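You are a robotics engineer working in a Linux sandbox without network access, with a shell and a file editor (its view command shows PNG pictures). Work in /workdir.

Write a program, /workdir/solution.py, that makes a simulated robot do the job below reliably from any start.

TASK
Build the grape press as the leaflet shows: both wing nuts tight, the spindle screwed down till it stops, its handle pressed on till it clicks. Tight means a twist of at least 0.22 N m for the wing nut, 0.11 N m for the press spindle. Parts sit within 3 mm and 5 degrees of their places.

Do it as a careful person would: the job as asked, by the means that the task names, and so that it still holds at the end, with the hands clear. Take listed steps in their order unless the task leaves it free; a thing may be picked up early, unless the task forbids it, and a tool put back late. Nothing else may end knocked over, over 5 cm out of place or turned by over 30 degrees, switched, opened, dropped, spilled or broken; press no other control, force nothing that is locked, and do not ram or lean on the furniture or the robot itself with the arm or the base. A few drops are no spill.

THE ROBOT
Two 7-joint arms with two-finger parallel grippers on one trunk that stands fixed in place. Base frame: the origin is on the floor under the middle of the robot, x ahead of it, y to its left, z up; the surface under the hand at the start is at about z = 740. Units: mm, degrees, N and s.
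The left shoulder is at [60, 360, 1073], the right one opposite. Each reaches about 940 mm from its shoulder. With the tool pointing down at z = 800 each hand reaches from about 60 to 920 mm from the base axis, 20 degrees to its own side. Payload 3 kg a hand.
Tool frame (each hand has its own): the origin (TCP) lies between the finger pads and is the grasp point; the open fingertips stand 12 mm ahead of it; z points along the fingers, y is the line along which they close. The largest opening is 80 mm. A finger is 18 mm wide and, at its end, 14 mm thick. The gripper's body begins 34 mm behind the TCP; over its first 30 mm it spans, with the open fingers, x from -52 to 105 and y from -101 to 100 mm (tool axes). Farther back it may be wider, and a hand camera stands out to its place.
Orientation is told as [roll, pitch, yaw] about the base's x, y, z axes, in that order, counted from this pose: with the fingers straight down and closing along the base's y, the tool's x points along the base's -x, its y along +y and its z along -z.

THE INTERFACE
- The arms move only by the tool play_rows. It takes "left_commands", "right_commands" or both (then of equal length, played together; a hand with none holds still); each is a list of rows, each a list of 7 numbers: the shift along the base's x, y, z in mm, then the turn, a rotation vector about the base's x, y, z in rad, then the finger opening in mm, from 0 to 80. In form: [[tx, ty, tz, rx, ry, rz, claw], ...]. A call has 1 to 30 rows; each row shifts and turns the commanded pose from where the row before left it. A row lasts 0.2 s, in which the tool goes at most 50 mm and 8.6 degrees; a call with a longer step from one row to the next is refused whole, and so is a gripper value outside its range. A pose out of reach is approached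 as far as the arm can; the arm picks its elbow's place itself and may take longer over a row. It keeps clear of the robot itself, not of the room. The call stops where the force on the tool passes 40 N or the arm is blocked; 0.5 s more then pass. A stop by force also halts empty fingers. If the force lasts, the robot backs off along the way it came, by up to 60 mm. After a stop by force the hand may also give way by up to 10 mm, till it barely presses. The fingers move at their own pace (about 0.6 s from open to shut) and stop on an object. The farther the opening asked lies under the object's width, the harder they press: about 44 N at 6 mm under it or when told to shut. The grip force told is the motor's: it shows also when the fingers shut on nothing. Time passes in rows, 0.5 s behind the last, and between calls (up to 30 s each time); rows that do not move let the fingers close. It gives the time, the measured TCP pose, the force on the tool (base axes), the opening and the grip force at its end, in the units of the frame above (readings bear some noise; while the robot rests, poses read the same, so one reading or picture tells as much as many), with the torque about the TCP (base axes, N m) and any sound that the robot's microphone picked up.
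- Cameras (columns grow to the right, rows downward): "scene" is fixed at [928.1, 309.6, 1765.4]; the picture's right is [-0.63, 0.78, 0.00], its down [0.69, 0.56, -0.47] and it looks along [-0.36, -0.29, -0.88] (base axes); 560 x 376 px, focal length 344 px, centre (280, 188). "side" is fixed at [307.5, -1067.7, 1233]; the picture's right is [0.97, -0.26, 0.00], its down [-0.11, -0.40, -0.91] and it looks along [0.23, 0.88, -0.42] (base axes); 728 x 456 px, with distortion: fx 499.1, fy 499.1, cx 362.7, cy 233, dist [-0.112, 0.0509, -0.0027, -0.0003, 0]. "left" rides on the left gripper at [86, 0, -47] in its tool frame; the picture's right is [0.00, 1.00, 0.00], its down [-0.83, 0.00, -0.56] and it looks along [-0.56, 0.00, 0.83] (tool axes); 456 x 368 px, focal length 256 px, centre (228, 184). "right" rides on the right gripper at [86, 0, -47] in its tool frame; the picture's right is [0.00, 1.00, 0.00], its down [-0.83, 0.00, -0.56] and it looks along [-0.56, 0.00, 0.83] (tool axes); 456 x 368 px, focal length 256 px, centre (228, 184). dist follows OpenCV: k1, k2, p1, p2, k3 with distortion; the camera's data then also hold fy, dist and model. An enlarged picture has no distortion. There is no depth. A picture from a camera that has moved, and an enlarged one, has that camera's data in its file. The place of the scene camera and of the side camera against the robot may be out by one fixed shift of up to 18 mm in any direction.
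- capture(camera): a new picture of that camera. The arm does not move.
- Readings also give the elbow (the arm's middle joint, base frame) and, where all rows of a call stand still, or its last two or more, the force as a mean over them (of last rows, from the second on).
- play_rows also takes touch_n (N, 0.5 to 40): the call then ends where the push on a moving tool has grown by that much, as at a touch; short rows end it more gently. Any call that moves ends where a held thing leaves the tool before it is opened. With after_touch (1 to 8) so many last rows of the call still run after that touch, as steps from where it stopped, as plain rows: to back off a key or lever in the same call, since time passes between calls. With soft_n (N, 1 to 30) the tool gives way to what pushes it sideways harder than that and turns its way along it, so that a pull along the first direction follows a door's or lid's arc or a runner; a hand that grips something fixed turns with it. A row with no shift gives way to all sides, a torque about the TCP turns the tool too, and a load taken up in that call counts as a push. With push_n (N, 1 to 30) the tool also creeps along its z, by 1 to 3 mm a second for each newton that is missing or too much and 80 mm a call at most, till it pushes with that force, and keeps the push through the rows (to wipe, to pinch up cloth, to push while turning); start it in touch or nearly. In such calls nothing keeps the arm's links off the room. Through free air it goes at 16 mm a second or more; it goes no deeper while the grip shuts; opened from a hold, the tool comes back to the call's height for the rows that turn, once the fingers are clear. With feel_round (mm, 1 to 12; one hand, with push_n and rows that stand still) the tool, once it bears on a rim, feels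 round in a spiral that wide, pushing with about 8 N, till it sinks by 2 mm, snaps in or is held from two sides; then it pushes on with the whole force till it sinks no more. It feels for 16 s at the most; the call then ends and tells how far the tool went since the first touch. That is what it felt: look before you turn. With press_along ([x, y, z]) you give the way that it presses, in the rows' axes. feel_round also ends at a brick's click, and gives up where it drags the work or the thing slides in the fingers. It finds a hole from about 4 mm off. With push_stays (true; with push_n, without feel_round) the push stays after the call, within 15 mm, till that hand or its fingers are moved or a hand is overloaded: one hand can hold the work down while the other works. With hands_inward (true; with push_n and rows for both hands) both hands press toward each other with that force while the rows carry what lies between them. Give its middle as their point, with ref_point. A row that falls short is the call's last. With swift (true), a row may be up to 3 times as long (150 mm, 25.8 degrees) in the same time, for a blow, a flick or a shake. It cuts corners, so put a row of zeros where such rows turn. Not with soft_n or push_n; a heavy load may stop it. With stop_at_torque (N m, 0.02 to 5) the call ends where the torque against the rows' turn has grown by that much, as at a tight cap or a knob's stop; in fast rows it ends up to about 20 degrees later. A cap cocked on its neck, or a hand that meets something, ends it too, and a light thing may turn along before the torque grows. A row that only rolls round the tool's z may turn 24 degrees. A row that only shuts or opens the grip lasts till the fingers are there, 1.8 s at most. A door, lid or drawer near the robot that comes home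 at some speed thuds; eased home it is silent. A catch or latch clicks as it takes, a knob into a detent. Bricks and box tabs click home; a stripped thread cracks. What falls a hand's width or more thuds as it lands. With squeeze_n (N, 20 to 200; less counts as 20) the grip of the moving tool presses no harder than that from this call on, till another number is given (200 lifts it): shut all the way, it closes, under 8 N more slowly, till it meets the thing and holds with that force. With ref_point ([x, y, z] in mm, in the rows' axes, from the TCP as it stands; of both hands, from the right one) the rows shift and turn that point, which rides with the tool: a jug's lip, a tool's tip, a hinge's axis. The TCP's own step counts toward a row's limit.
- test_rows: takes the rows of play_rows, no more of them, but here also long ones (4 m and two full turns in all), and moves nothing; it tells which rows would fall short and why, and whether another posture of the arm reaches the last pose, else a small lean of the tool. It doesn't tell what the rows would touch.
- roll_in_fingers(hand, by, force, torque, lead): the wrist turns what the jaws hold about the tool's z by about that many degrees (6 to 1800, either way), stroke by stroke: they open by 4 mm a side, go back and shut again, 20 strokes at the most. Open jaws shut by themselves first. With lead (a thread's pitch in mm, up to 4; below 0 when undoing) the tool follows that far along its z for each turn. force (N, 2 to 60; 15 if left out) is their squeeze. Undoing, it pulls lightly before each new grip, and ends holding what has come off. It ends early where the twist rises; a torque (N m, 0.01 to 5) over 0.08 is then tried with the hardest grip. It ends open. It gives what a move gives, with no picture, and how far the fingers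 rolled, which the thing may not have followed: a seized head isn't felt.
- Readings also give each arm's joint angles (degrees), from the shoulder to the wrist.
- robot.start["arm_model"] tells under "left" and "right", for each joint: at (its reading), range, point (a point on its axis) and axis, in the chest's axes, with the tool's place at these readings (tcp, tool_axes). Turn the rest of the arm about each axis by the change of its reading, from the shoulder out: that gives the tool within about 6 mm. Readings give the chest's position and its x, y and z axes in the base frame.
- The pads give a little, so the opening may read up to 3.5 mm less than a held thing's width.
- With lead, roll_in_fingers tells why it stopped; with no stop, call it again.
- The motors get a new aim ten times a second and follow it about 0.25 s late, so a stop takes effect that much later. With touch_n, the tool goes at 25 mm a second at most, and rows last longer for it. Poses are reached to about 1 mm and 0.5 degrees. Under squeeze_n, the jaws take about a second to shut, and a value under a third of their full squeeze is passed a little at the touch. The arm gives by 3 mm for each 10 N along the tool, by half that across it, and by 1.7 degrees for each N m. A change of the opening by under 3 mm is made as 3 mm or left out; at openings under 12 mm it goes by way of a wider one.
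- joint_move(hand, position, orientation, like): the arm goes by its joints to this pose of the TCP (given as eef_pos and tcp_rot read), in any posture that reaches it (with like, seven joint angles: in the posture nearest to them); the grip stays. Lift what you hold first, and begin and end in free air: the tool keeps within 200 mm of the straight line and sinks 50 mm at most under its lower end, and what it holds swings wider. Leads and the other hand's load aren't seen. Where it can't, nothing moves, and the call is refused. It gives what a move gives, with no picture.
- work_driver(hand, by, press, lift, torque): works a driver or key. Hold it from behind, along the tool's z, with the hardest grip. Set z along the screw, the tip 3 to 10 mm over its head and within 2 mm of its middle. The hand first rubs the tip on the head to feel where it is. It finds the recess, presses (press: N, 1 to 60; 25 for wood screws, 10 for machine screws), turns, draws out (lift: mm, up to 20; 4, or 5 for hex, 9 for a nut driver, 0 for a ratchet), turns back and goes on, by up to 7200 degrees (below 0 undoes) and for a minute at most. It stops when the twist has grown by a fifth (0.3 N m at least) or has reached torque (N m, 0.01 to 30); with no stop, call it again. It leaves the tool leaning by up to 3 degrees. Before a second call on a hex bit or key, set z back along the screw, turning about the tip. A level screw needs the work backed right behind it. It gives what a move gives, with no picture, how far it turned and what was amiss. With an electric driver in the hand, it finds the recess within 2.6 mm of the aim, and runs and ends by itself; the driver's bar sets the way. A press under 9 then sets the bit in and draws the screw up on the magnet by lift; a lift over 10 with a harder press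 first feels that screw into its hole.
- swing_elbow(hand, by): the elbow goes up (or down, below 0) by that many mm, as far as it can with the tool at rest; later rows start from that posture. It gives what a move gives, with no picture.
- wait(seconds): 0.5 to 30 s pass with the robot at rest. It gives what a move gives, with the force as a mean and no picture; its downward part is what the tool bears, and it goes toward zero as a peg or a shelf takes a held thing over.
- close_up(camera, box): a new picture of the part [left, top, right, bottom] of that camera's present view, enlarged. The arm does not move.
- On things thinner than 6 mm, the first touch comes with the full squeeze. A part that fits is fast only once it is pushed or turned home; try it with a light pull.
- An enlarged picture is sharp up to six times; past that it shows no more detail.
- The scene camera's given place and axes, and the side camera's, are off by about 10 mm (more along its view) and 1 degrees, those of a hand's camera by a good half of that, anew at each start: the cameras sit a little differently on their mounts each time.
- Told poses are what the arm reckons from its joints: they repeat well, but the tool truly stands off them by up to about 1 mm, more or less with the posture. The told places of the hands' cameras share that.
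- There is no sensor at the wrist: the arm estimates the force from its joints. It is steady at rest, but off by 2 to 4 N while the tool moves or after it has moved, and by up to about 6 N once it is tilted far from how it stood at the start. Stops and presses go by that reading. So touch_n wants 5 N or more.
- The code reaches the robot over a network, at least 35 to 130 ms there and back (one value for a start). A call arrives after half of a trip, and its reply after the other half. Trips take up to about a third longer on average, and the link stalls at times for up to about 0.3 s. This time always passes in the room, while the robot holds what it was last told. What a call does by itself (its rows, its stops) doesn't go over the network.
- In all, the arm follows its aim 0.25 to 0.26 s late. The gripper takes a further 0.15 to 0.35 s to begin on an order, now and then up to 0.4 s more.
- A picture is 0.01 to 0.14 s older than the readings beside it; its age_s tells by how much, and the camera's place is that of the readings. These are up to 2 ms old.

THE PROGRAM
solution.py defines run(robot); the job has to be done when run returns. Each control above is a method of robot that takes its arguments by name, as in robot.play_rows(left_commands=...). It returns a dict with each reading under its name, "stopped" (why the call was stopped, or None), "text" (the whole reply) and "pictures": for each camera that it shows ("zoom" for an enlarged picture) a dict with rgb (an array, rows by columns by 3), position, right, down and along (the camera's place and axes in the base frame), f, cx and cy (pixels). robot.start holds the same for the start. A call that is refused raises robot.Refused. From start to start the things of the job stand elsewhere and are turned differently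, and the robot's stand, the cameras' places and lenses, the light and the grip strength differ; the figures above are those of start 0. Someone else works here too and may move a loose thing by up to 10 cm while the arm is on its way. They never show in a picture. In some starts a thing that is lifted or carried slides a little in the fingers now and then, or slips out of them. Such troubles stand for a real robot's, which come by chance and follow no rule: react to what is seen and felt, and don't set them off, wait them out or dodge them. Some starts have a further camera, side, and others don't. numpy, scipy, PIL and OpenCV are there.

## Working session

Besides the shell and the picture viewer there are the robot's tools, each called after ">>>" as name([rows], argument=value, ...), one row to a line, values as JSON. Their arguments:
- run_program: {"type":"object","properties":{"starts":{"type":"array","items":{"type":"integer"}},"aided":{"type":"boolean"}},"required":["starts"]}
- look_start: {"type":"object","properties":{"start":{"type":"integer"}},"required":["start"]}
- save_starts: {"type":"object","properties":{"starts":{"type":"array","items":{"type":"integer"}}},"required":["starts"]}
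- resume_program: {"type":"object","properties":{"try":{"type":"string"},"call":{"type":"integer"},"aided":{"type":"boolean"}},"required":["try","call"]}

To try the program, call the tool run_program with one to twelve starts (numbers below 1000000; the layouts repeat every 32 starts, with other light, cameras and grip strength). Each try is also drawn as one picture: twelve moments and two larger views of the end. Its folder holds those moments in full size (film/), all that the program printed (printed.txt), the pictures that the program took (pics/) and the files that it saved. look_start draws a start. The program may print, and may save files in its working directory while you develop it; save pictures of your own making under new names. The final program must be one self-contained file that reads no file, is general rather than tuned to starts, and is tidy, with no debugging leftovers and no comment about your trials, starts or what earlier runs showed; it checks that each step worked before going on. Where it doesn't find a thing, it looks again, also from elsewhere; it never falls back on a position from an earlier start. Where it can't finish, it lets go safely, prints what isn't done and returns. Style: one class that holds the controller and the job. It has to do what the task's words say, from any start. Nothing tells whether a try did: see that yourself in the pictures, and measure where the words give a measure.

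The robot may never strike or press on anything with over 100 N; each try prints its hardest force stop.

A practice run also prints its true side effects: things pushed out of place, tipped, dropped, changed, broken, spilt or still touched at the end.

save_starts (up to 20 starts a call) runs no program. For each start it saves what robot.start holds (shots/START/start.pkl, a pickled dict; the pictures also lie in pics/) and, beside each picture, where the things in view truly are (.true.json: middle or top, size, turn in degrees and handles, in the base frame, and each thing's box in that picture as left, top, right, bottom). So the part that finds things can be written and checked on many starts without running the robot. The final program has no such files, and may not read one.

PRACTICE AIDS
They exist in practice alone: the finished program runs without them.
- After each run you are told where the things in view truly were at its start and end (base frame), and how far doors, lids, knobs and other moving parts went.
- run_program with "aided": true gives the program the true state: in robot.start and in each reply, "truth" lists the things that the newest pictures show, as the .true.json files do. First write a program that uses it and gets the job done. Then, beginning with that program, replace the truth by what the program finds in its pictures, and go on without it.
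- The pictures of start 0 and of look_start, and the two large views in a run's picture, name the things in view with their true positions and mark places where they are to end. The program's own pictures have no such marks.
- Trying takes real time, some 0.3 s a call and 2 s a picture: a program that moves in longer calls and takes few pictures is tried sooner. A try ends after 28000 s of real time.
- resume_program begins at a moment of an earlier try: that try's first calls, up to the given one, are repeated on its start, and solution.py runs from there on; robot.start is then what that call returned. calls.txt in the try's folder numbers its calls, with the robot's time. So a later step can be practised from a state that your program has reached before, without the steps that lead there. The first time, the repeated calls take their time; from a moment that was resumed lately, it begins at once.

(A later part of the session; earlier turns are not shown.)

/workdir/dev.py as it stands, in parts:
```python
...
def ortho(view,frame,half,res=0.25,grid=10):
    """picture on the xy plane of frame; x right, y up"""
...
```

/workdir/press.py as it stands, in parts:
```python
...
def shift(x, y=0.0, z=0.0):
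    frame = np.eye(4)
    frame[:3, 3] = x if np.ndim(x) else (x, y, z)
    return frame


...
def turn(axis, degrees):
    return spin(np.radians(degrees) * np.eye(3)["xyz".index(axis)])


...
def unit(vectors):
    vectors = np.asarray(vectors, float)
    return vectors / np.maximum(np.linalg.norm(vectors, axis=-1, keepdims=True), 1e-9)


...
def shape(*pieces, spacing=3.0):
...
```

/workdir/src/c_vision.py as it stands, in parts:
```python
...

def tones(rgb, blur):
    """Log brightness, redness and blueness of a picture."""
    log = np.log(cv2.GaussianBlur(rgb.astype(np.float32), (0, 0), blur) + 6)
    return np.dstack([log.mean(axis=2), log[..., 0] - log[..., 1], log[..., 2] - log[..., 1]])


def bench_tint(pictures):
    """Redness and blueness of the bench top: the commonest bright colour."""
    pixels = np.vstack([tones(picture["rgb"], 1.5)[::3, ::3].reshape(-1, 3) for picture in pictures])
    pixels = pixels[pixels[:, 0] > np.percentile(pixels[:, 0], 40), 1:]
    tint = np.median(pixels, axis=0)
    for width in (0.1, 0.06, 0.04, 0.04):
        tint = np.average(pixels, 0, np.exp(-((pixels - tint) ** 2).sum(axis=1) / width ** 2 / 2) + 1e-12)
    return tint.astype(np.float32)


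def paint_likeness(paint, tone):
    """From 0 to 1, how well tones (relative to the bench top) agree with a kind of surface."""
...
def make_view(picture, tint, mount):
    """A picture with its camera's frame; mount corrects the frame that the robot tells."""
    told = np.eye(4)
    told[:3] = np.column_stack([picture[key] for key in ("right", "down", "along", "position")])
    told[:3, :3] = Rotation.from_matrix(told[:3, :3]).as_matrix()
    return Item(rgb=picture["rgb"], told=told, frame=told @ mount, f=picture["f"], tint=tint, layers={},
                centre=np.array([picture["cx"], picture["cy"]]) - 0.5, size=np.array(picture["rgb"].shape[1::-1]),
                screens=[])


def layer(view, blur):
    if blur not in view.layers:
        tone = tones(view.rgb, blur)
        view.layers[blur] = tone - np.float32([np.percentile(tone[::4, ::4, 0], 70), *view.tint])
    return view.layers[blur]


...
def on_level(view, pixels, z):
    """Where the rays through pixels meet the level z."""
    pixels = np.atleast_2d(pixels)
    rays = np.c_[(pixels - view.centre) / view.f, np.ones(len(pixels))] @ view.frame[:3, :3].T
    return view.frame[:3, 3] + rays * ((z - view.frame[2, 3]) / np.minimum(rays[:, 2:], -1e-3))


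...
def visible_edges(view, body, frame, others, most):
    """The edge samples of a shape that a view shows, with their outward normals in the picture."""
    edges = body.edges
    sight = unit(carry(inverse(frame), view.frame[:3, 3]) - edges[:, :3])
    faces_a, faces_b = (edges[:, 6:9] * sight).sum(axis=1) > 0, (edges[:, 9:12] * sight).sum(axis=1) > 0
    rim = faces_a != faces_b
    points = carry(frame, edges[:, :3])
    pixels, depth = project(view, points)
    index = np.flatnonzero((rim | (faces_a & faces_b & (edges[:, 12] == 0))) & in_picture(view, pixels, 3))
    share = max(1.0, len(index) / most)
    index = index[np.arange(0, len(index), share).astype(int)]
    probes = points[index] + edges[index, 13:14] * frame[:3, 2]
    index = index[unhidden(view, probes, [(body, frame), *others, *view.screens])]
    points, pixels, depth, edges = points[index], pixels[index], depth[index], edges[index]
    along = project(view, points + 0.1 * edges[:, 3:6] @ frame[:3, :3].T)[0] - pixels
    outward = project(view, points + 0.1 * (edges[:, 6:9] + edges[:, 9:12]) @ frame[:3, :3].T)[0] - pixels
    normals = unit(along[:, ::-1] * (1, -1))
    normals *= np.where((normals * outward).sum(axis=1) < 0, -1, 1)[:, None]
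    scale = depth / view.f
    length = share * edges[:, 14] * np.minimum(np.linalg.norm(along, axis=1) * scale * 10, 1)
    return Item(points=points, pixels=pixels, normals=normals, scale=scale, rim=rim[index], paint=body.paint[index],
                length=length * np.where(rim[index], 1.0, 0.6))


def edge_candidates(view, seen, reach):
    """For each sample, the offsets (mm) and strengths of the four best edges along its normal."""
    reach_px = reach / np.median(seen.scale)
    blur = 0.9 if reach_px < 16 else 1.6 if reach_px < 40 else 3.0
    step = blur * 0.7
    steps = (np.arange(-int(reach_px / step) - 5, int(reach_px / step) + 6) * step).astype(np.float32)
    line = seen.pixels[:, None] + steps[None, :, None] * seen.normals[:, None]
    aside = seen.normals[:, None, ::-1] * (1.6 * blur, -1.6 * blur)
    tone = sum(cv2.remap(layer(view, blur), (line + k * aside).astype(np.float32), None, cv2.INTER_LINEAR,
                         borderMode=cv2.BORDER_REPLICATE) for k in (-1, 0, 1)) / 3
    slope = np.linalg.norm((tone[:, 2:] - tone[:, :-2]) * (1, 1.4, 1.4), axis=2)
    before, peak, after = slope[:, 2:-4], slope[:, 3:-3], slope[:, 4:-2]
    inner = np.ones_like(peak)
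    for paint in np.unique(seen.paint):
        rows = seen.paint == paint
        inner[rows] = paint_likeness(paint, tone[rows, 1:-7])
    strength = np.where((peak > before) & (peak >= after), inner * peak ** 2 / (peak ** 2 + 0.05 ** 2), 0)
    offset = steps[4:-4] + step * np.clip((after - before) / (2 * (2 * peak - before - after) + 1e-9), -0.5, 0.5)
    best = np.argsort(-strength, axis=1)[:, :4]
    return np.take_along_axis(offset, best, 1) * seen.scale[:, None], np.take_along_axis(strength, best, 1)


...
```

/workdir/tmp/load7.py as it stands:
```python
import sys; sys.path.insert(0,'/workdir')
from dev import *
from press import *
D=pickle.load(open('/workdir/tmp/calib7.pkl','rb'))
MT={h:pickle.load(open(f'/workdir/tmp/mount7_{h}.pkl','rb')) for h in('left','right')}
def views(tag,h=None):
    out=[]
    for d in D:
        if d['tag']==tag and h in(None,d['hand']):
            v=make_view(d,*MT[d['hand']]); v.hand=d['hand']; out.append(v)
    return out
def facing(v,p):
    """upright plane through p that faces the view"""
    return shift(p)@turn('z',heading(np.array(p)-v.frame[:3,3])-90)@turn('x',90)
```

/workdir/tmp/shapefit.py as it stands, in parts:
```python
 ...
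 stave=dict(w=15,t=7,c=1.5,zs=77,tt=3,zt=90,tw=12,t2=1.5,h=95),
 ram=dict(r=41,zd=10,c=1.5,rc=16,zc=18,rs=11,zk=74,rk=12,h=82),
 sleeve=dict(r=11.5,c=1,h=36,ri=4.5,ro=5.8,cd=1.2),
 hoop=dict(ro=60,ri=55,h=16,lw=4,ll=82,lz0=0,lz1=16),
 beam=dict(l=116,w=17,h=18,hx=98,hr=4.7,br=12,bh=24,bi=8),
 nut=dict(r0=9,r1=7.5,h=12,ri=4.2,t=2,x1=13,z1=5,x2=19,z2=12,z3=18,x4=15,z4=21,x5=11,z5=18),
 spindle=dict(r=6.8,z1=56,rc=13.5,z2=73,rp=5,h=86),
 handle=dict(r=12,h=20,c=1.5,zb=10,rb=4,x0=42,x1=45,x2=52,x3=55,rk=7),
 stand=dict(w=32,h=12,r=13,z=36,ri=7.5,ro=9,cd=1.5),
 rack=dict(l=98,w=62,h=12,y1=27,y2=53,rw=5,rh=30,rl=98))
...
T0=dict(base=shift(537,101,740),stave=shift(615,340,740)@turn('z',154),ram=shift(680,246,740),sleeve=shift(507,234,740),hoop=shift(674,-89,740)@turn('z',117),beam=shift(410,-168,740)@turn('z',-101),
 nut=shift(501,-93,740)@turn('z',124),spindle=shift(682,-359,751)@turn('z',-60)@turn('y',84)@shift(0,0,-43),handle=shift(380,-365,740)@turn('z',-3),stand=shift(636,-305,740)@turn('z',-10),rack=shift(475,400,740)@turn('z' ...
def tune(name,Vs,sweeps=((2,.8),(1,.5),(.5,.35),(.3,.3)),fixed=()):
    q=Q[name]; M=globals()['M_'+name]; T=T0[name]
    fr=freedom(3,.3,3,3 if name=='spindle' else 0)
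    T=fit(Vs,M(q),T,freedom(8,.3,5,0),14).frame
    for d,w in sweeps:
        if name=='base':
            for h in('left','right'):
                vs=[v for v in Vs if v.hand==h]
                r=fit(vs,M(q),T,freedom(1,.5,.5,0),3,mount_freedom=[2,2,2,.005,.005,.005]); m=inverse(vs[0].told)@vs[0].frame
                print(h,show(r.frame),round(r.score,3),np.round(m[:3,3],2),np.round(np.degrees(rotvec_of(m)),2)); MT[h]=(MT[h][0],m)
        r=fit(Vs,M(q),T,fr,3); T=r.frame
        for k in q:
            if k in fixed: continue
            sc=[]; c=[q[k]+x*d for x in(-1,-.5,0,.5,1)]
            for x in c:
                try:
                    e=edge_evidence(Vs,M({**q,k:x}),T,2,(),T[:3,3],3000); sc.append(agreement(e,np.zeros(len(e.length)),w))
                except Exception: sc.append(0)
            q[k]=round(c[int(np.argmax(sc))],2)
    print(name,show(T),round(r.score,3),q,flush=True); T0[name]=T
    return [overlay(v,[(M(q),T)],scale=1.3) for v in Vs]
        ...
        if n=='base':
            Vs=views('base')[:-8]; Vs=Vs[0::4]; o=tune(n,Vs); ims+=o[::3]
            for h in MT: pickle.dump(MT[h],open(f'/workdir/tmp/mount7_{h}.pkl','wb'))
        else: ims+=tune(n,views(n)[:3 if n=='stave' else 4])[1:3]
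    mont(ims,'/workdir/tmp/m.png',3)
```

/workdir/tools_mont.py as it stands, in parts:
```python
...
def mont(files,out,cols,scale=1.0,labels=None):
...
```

View /workdir/tmp/m.png

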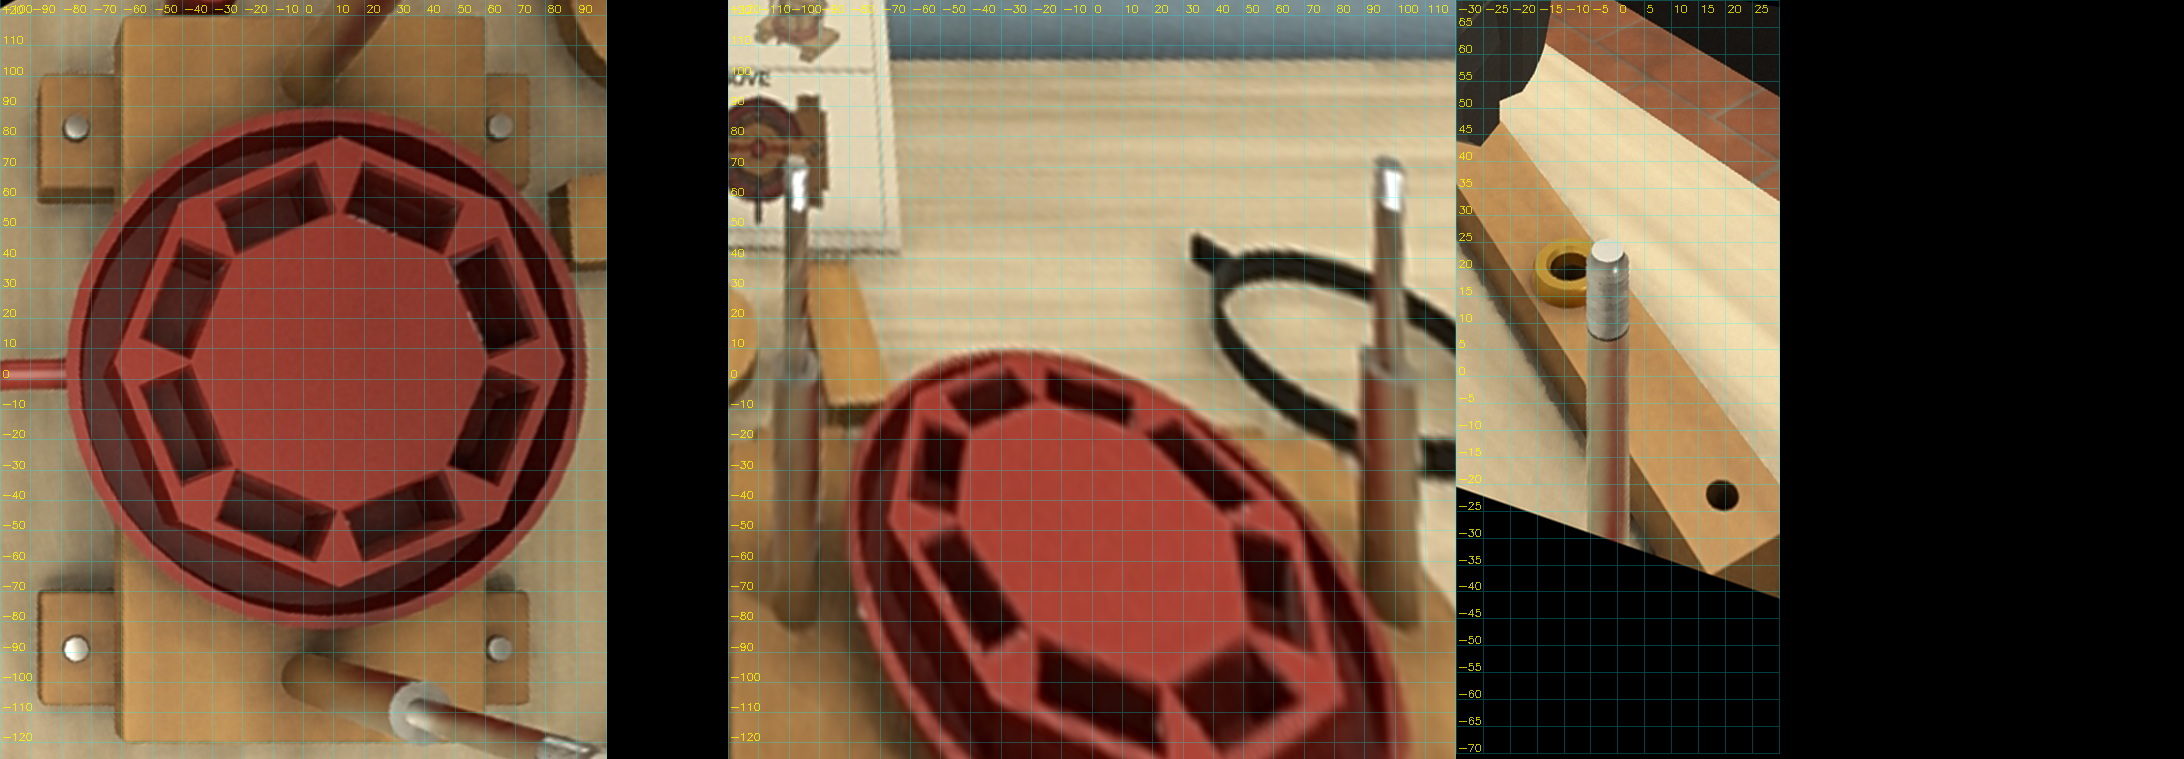

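```bash
cd /workdir/tmp; sed -i 's/index = index\[np.arange(0, len(index), share).astype(int)\]/index = index[np.arange(0, len(index) - 0.5, share).astype(int)]/' ../src/c_vision.py; time python3 shapefit.py base
```

```text
left (537.4 100.9 740.3 y0.1 t0.0) 0.427 [ 0.38 -2.06 -0.56] [ 0.05 -0.39  0.38]
right (537.6 101.0 740.8 y0.6 t0.0) 0.488 [ -2.01  -1.69 -10.83] [-0.14  0.35 -0.89]
left (537.2 100.8 739.9 y-0.1 t0.0) 0.645 [ 0.87 -1.73  0.53] [ 0.13 -0.45  0.55]
right (537.1 101.0 740.1 y0.6 t0.0) 0.689 [-2.08 -0.28 -9.73] [ 0.1   0.41 -0.85]
left (537.1 100.7 740.3 y-0.1 t0.0) 0.717 [ 0.95 -2.07  0.38] [ 0.05 -0.46  0.56]
right (537.0 101.0 740.2 y0.5 t0.0) 0.739 [-2.24 -0.8  -9.35] [ 0.02  0.43 -0.8 ]
left (537.1 100.7 740.4 y-0.1 t0.0) 0.723 [ 0.91 -2.32  0.52] [ 0.   -0.46  0.57]
right (537.0 101.0 740.2 y0.6 t0.0) 0.747 [-2.26 -1.01 -9.19] [-0.02  0.44 -0.82]
base (537.1 100.8 740.4 y0.2 t0.0) 0.688 {'bx': 59.5, 'by': 119.75, 'bz': 34.25, 'fz': 16.9, 'fx': 84.35, 'fw': 19.5, 'fy': 89.85, 'r1': 7.9, 'z1': 114.45, 'r2': 3.9, 'z2': 182.7, 'ry': 98.0, 'pr': 76.5, 'pi': 76.5, 'pz': 52.6, 'oz': 63.5, 'sr': 52.35, 'sx': 10.5, 'sy': 16.15, 'or': 68.0}
real	1m29.185s
user	2m36.445s
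sys	0m17.148s
```

```bash
cd /workdir/tmp; cat > m1.py <<'E'
from load7 import *
V=views('base','left')
B=shift(537.1,100.8,740.3)
a=ortho(V[25],B@shift(0,0,63.5)@turn('z',-22.5-45)@shift(50,0,0),(32,25),.08,2)
b=ortho(V[13],B@shift(0,0,63.5)@turn('z',-22.5-45)@shift(50,0,0),(32,25),.08,2)
mont([a,b],'/workdir/tmp/m2.png',2)
E
python3 m1.py; python3 -c "
import cv2
im=cv2.imread('/workdir/tmp/m.png'); cv2.imwrite('/workdir/tmp/m.png',im[:480])"
```

```text
(no output)
```

View /workdir/tmp/m.png

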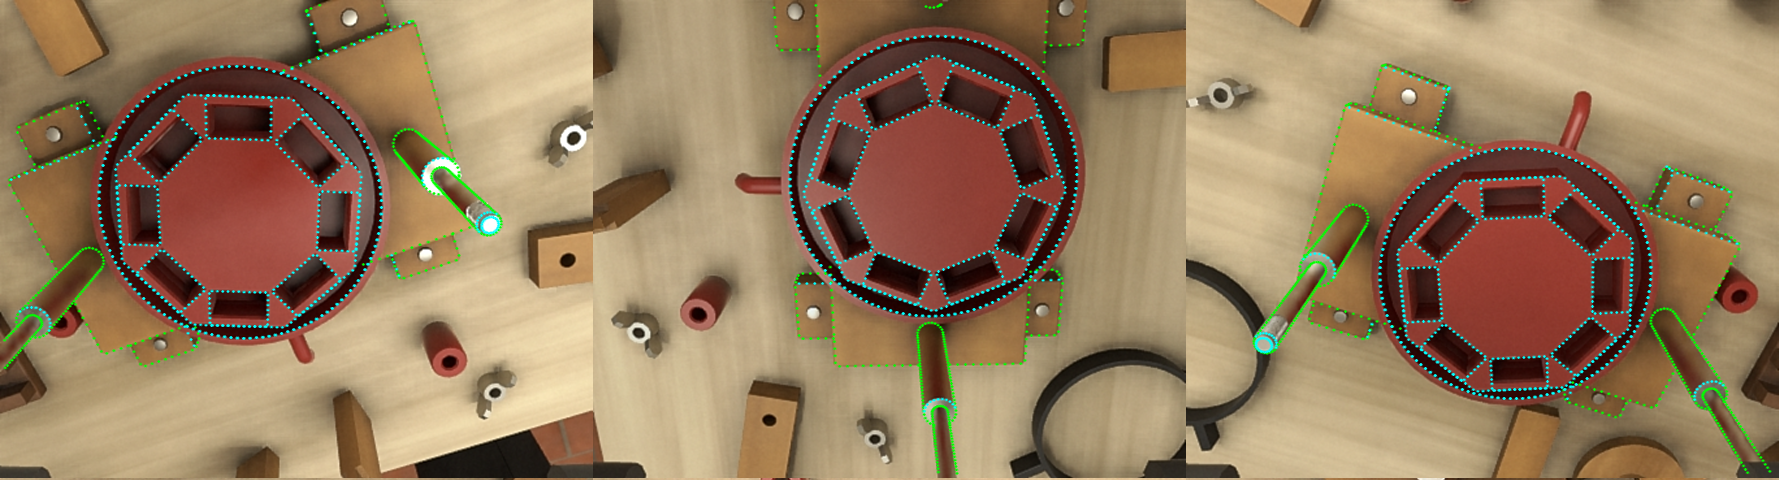

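View /workdir/tmp/m2.png

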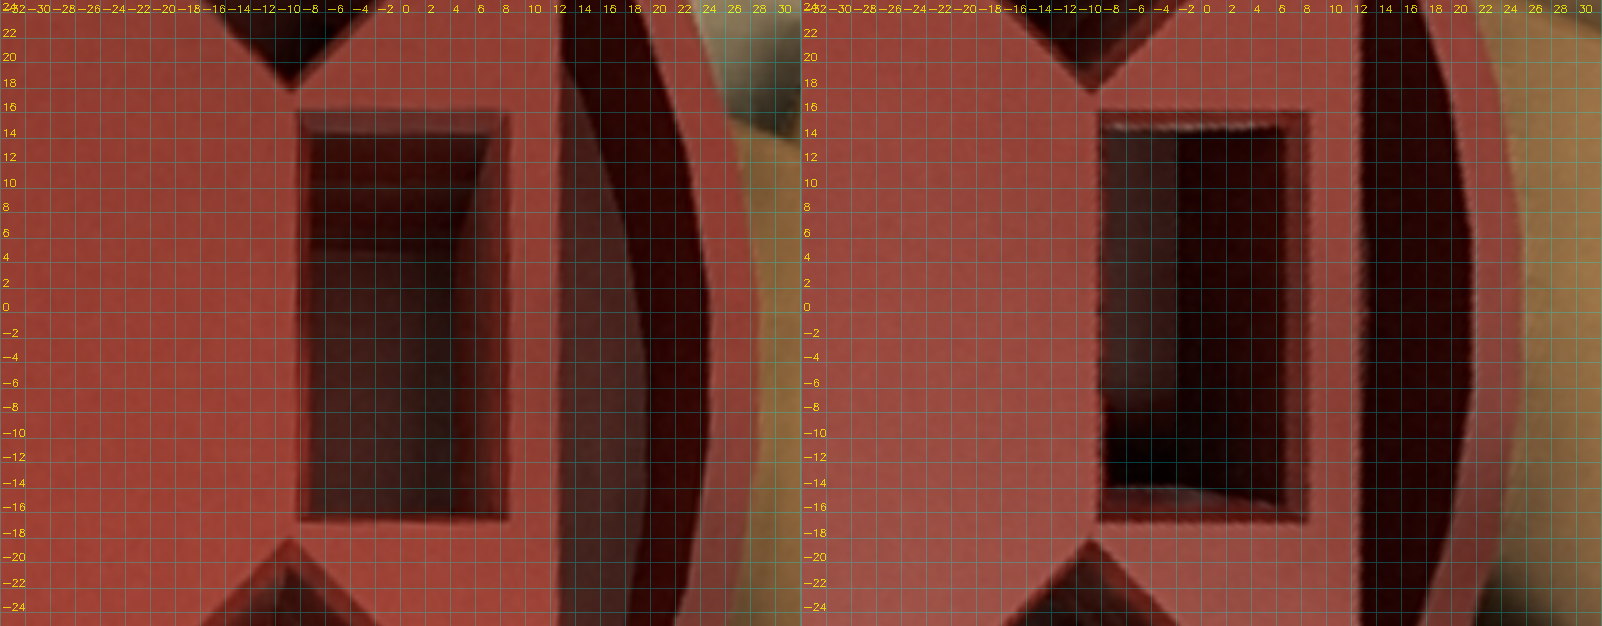

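```bash
cd /workdir/tmp; sed -i 's/Q=dict(base=dict(.*/Q=dict(base=dict(bx=60,by=120,bz=34,fz=16,fx=85,fw=20,fy=90,r1=8,z1=114,r2=4,z2=183,ry=98,pr=80,pi=76.5,pz=52.5,oz=64,sr=50.3,sx=8.5,sy=16.5),/' shapefit.py
sed -i 's/sweeps=((2,.8),(1,.5),(.5,.35),(.3,.3))/sweeps=((1.5,.6),(1,.4),(.5,.3),(.3,.25))/' shapefit.py
export OMP_NUM_THREADS=1 OPENBLAS_NUM_THREADS=1
python3 - <<'E'
import re
s=open('shapefit.py').read()
s=s.replace("o=tune(n,Vs); ims+=o[::3]","o=tune(n,Vs,((.6,.4),(.5,.3),(.3,.25))); ims+=o[::3]").replace("mont(ims,'/workdir/tmp/m.png',3)","mont(ims,'/workdir/tmp/m.png',4,.78)")
open('shapefit.py','w').write(s)
E
python3 shapefit.py base; python3 shapefit.py stave ram sleeve hoop beam nut spindle handle stand rack
```

```text
left (537.2 100.8 740.2 y-0.1 t0.0) 0.619 [ 0.94 -1.66  0.38] [ 0.14 -0.46  0.53]
right (537.1 101.0 740.2 y0.5 t0.0) 0.648 [-2.09 -0.3  -9.71] [ 0.1   0.4  -0.83]
left (537.1 100.7 740.4 y-0.1 t0.0) 0.693 [ 0.93 -1.93  0.47] [ 0.08 -0.46  0.55]
right (537.1 101.0 740.3 y0.6 t0.0) 0.709 [-2.34 -0.59 -9.24] [ 0.06  0.45 -0.81]
left (537.1 100.7 740.6 y-0.1 t0.0) 0.701 [ 0.9  -2.22  0.59] [ 0.02 -0.46  0.58]
right (537.0 100.9 740.5 y0.5 t0.0) 0.719 [-2.27 -0.95 -9.08] [-0.01  0.44 -0.78]
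base (537.1 100.8 740.6 y0.2 t0.0) 0.669 {'bx': 59.45, 'by': 119.75, 'bz': 34.1, 'fz': 16.55, 'fx': 84.3, 'fw': 19.55, 'fy': 89.85, 'r1': 7.8, 'z1': 114.15, 'r2': 3.9, 'z2': 182.7, 'ry': 98.0, 'pr': 81.0, 'pi': 76.5, 'pz': 52.55, 'oz': 63.4, 'sr': 50.0, 'sx': 8.05, 'sy': 16.1, 'or': 68.0}
stave (614.7 340.3 739.7 y153.7 t0.0) 0.789 {'w': 15.0, 't': 6.9, 'c': 1.4, 'zs': 79.0, 'tt': 2.85, 'zt': 89.9, 'tw': 11.85, 't2': 1.35, 'h': 95.0}
ram (679.6 246.6 741.0 y4.0 t0.0) 0.714 {'r': 41.0, 'zd': 10.75, 'c': 1.0, 'rc': 16.0, 'zc': 20.75, 'rs': 11.0, 'zk': 73.25, 'rk': 12.0, 'h': 81.25}
sleeve (506.4 234.8 739.8 y3.1 t0.0) 0.517 {'r': 11.25, 'c': 0.75, 'h': 36.0, 'ri': 4.5, 'ro': 5.7, 'cd': 1.2}
hoop (674.4 -87.6 740.0 y117.7 t0.0) 0.819 {'ro': 59.75, 'ri': 55.9, 'h': 15.25, 'lw': 3.75, 'll': 81.25, 'lz0': 0.25, 'lz1': 14.5}
beam (410.6 -166.5 739.8 y-100.9 t0.0) 0.826 {'l': 116.0, 'w': 17.0, 'h': 17.0, 'hx': 98.0, 'hr': 4.6, 'br': 13.1, 'bh': 23.35, 'bi': 8.75}
nut (501.6 -91.6 739.6 y124.3 t0.0) 0.716 {'r0': 9.0, 'r1': 7.5, 'h': 12.0, 'ri': 4.2, 't': 2.0, 'x1': 13.85, 'z1': 4.5, 'x2': 19.15, 'z2': 11.3, 'z3': 17.75, 'x4': 15.15, 'z4': 21.1, 'x5': 10.75, 'z5': 18.9}
spindle (649.0 -333.4 745.1 y-36.4 t83.2) 0.592 {'r': 6.65, 'z1': 58.0, 'rc': 13.5, 'z2': 72.75, 'rp': 5.0, 'h': 84.65}
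handle (377.0 -354.7 741.4 y-5.6 t0.0) 0.717 {'r': 11.9, 'h': 17.8, 'c': 1.9, 'zb': 10.55, 'rb': 3.75, 'x0': 42.1, 'x1': 45.0, 'x2': 51.9, 'x3': 54.75, 'rk': 6.75}
stand (639.5 -290.6 740.2 y-10.1 t0.0) 0.433 {'w': 32.0, 'h': 12.15, 'r': 10.65, 'z': 38.0, 'ri': 5.75, 'ro': 10.65, 'cd': -1.8}
rack (487.9 387.0 737.8 y90.4 t0.0) 0.29 {'l': 98.55, 'w': 60.65, 'h': 12.5, 'y1': 26.35, 'y2': 54.0, 'rw': 5.0, 'rh': 29.1, 'rl': 98.8}
```

View /workdir/tmp/m.png

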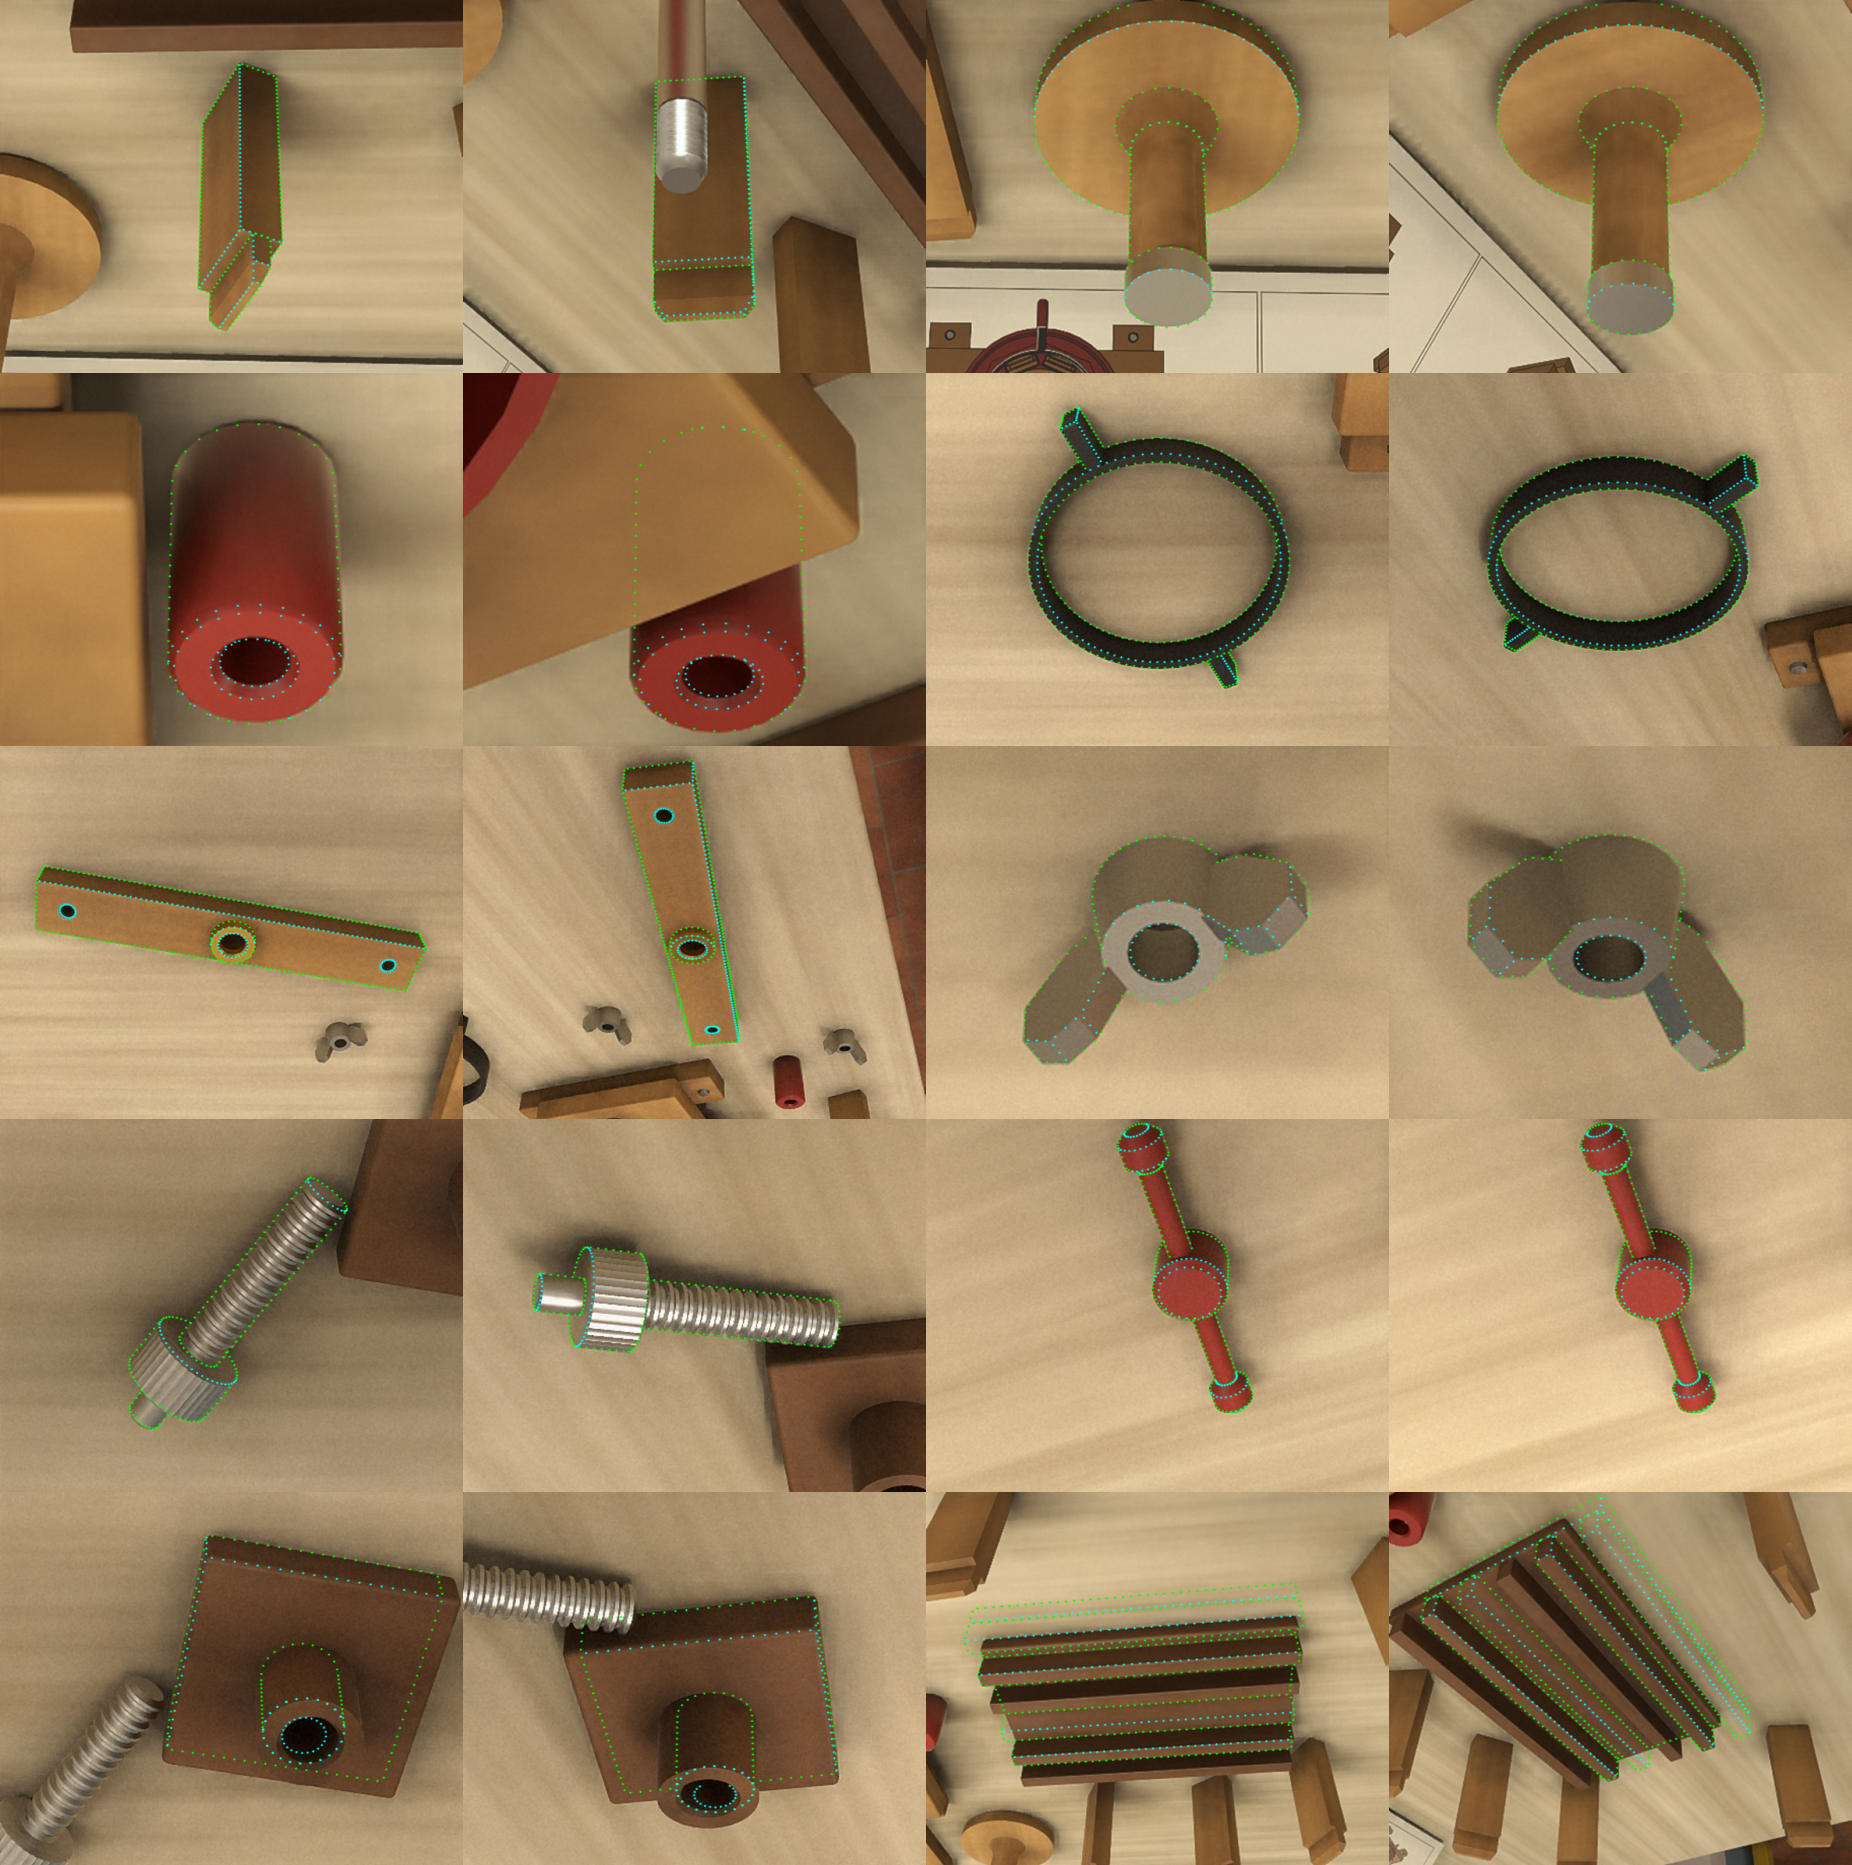

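```bash
cd /workdir/tmp; python3 - <<'E'
s=open('../src/c_vision.py').read()
old=s[s.index("def tones(rgb, blur):"):s.index("def bench_tint")]
s=s.replace(old,'''def tones(rgb):
    """Log brightness, redness and blueness of colours."""
    log = np.log(rgb + 6)
    return np.stack([log.mean(axis=-1), log[..., 0] - log[..., 1], log[..., 2] - log[..., 1]], axis=-1)


def smoothed(rgb, blur):
    return cv2.GaussianBlur(rgb.astype(np.float32), (0, 0), blur)


''')
s=s.replace('tones(picture["rgb"], 1.5)[::3, ::3]','tones(smoothed(picture["rgb"], 1.5)[::3, ::3])')
s=s.replace('''    return Item(rgb=picture["rgb"], told=told, frame=told @ mount, f=picture["f"], tint=tint, layers={},
                centre=np.array([picture["cx"], picture["cy"]]) - 0.5, size=np.array(picture["rgb"].shape[1::-1]),
                screens=[])''','''    rgb = picture["rgb"]
    light = np.percentile(tones(rgb[::4, ::4].astype(np.float32))[..., 0], 70)
    return Item(rgb=rgb, told=told, frame=told @ mount, f=picture["f"], bench=np.float32([light, *tint]), layers={},
                centre=np.array([picture["cx"], picture["cy"]]) - 0.5, size=np.array(rgb.shape[1::-1]), screens=[])''')
s=s.replace('''        tone = tones(view.rgb, blur)
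        view.layers[blur] = tone - np.float32([np.percentile(tone[::4, ::4, 0], 70), *view.tint])
''','''        view.layers[blur] = smoothed(view.rgb, blur)
''')
old=s[s.index("    tone = sum(cv2.remap"):s.index("    best = np.argsort(-strength")]
s=s.replace(old,'''    rgb = sum(cv2.remap(layer(view, blur), (line + k * aside).astype(np.float32), None, cv2.INTER_LINEAR,
                        borderMode=cv2.BORDER_REPLICATE) for k in (-1, 0, 1)) / 3
    change = (rgb[:, 2:] - rgb[:, :-2]) * np.exp(-np.float32([view.bench[1], 0, view.bench[2]]))
    slope = np.sqrt(change.mean(axis=2) ** 2 + 6 * change.var(axis=2))
    before, peak, after = slope[:, 2:-4], slope[:, 3:-3], slope[:, 4:-2]
    contrast = peak / (rgb[:, 4:-4].mean(axis=2) + 15)
    inner = tones(rgb[:, 1:-7]) - view.bench
    strength = np.where((peak > before) & (peak >= after), contrast ** 2 / (contrast ** 2 + 0.05 ** 2), 0)
    for paint in np.unique(seen.paint):
        strength[seen.paint == paint] *= paint_likeness(paint, inner[seen.paint == paint])
    offset = steps[4:-4] + step * np.clip((after - before) / (2 * (2 * peak - before - after) + 1e-9), -0.5, 0.5)
''')
open('../src/c_vision.py','w').write(s)
s=open('shapefit.py').read()
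s=s.replace("stand=dict(w=32,h=12,r=13,z=36,","stand=dict(w=35,h=12,r=13,z=40,").replace("stand=shift(636,-305,740)","stand=shift(639,-293,740)").replace("rack=shift(475,400,740)","rack=shift(514,389,740)").replace("zs=77","zs=79").replace("z1=56,rc=13.5,z2=73","z1=58,rc=13.5,z2=74").replace("zd=10,c=1.5,rc=16,zc=18","zd=12,c=1.5,rc=16,zc=21").replace("br=12,bh=24,bi=8","br=13,bh=24,bi=8.7")
s=s.replace("ims+=tune(n,views(n)[:3 if n=='stave' else 4])[1:3]","ims+=tune(n,views(n)[:3 if n=='stave' else 4])[1:3]*(n in('stand','rack'))")
open('shapefit.py','w').write(s)
E
export OMP_NUM_THREADS=1 OPENBLAS_NUM_THREADS=1
python3 shapefit.py base; python3 shapefit.py stave ram sleeve hoop beam nut spindle handle stand rack
cat > m1.py <<'E'
from load7 import *
import json
def v(n):
    j=json.load(open(f'/workdir/runs/007_start7/pics/{n}_zoom.json')); j['rgb']=cv2.imread(f'/workdir/runs/007_start7/pics/{n}_zoom.png')[...,::-1]
    return make_view(j,*MT['left'])
a,b=v('084'),v('088')
def tri(pa,pb):
    A=np.zeros((3,3));y=np.zeros(3)
    for w,p in((a,(455-(pa[0]-456),367-(pa[1]-736))),(b,(455-(pb[0]-912),367-(pb[1]-736)))):
        d=unit(w.frame[:3,:3]@np.r_[(np.array(p)-w.centre)/w.f,1]); M=np.eye(3)-np.outer(d,d); A+=M;y+=M@w.frame[:3,3]
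    return np.linalg.solve(A,y).round(1)
print(tri((523,804),(1085,796)),tri((852,806),(1333,833)),tri((532,1029),(1024,955)))
print(on_level(a,(455-(839-456),367-(1033-736)),740),on_level(a,(455-(532-456),367-(1029-736)),740),on_level(b,(455-(1299-912),367-(1041-736)),740))
E
python3 m1.py
```

```text
left (537.1 100.7 740.2 y-0.0 t0.0) 0.615 [ 0.79 -1.55  0.36] [ 0.15 -0.44  0.48]
right (537.1 100.9 740.0 y0.5 t0.0) 0.638 [-2.   -0.23 -9.53] [ 0.12  0.39 -0.8 ]
left (537.1 100.7 740.3 y-0.1 t0.0) 0.712 [ 0.86 -1.84  0.48] [ 0.1  -0.45  0.54]
right (537.0 100.9 740.1 y0.5 t0.0) 0.719 [-2.21 -0.54 -9.22] [ 0.08  0.43 -0.75]
left (537.1 100.7 740.4 y-0.1 t0.0) 0.728 [ 0.84 -2.06  0.56] [ 0.05 -0.45  0.53]
right (537.0 100.9 740.2 y0.5 t0.0) 0.731 [-2.17 -0.76 -9.07] [ 0.03  0.42 -0.74]
base (537.0 100.8 740.3 y0.2 t0.0) 0.696 {'bx': 59.55, 'by': 119.75, 'bz': 34.4, 'fz': 16.55, 'fx': 84.6, 'fw': 19.55, 'fy': 90.05, 'r1': 7.85, 'z1': 114.45, 'r2': 3.85, 'z2': 182.55, 'ry': 98.0, 'pr': 81.0, 'pi': 76.8, 'pz': 53.1, 'oz': 63.4, 'sr': 50.0, 'sx': 8.2, 'sy': 16.2, 'or': 67.7}
stave (614.7 340.4 739.6 y154.0 t0.0) 0.758 {'w': 15.0, 't': 7.0, 'c': 1.35, 'zs': 79.0, 'tt': 3.0, 'zt': 89.75, 'tw': 12.0, 't2': 1.35, 'h': 95.0}
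ram (679.6 246.6 739.7 y4.0 t0.0) 0.683 {'r': 41.0, 'zd': 12.0, 'c': 2.0, 'rc': 16.0, 'zc': 21.75, 'rs': 11.0, 'zk': 74.5, 'rk': 12.0, 'h': 82.5}
sleeve (506.4 234.8 739.6 y1.3 t0.0) 0.48 {'r': 11.5, 'c': 1.0, 'h': 36.0, 'ri': 4.6, 'ro': 5.8, 'cd': 1.2}
hoop (674.4 -87.6 739.7 y117.7 t0.0) 0.799 {'ro': 59.75, 'ri': 55.75, 'h': 15.5, 'lw': 4.0, 'll': 81.5, 'lz0': 0.4, 'lz1': 14.65}
beam (410.5 -166.6 739.1 y-100.9 t0.0) 0.799 {'l': 116.0, 'w': 17.0, 'h': 17.75, 'hx': 98.15, 'hr': 4.8, 'br': 13.25, 'bh': 23.85, 'bi': 8.85}
nut (501.6 -91.6 739.4 y124.2 t0.0) 0.695 {'r0': 9.0, 'r1': 7.5, 'h': 12.0, 'ri': 4.3, 't': 2.0, 'x1': 13.75, 'z1': 4.5, 'x2': 19.15, 'z2': 11.15, 'z3': 17.85, 'x4': 15.15, 'z4': 21.25, 'x5': 10.75, 'z5': 19.0}
spindle (648.6 -332.7 745.1 y-37.2 t83.7) 0.49 {'r': 6.65, 'z1': 58.6, 'rc': 14.25, 'z2': 73.25, 'rp': 4.0, 'h': 86.05}
handle (376.9 -354.7 741.3 y-5.7 t0.0) 0.659 {'r': 12.0, 'h': 18.5, 'c': 2.0, 'zb': 10.3, 'rb': 3.75, 'x0': 42.15, 'x1': 45.0, 'x2': 51.85, 'x3': 55.0, 'rk': 7.0}
stand (642.4 -288.7 740.1 y-10.5 t0.0) 0.635 {'w': 34.75, 'h': 12.25, 'r': 14.0, 'z': 39.25, 'ri': 7.5, 'ro': 8.85, 'cd': 1.5}
rack (514.3 388.0 737.0 y90.5 t0.0) 0.538 {'l': 97.35, 'w': 63.0, 'h': 15.15, 'y1': 27.1, 'y2': 52.75, 'rw': 5.0, 'rh': 30.0, 'rl': 99.5}
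[ 913.5  531.6 1004.3] [ 896.8  114.  1004.4] [764.3 538.4 741.5]
[[751.78931711 116.11767473 740.        ]] [[765.87858621 539.35868624 740.        ]] [[940.65300925 112.37421007 740.        ]]
```

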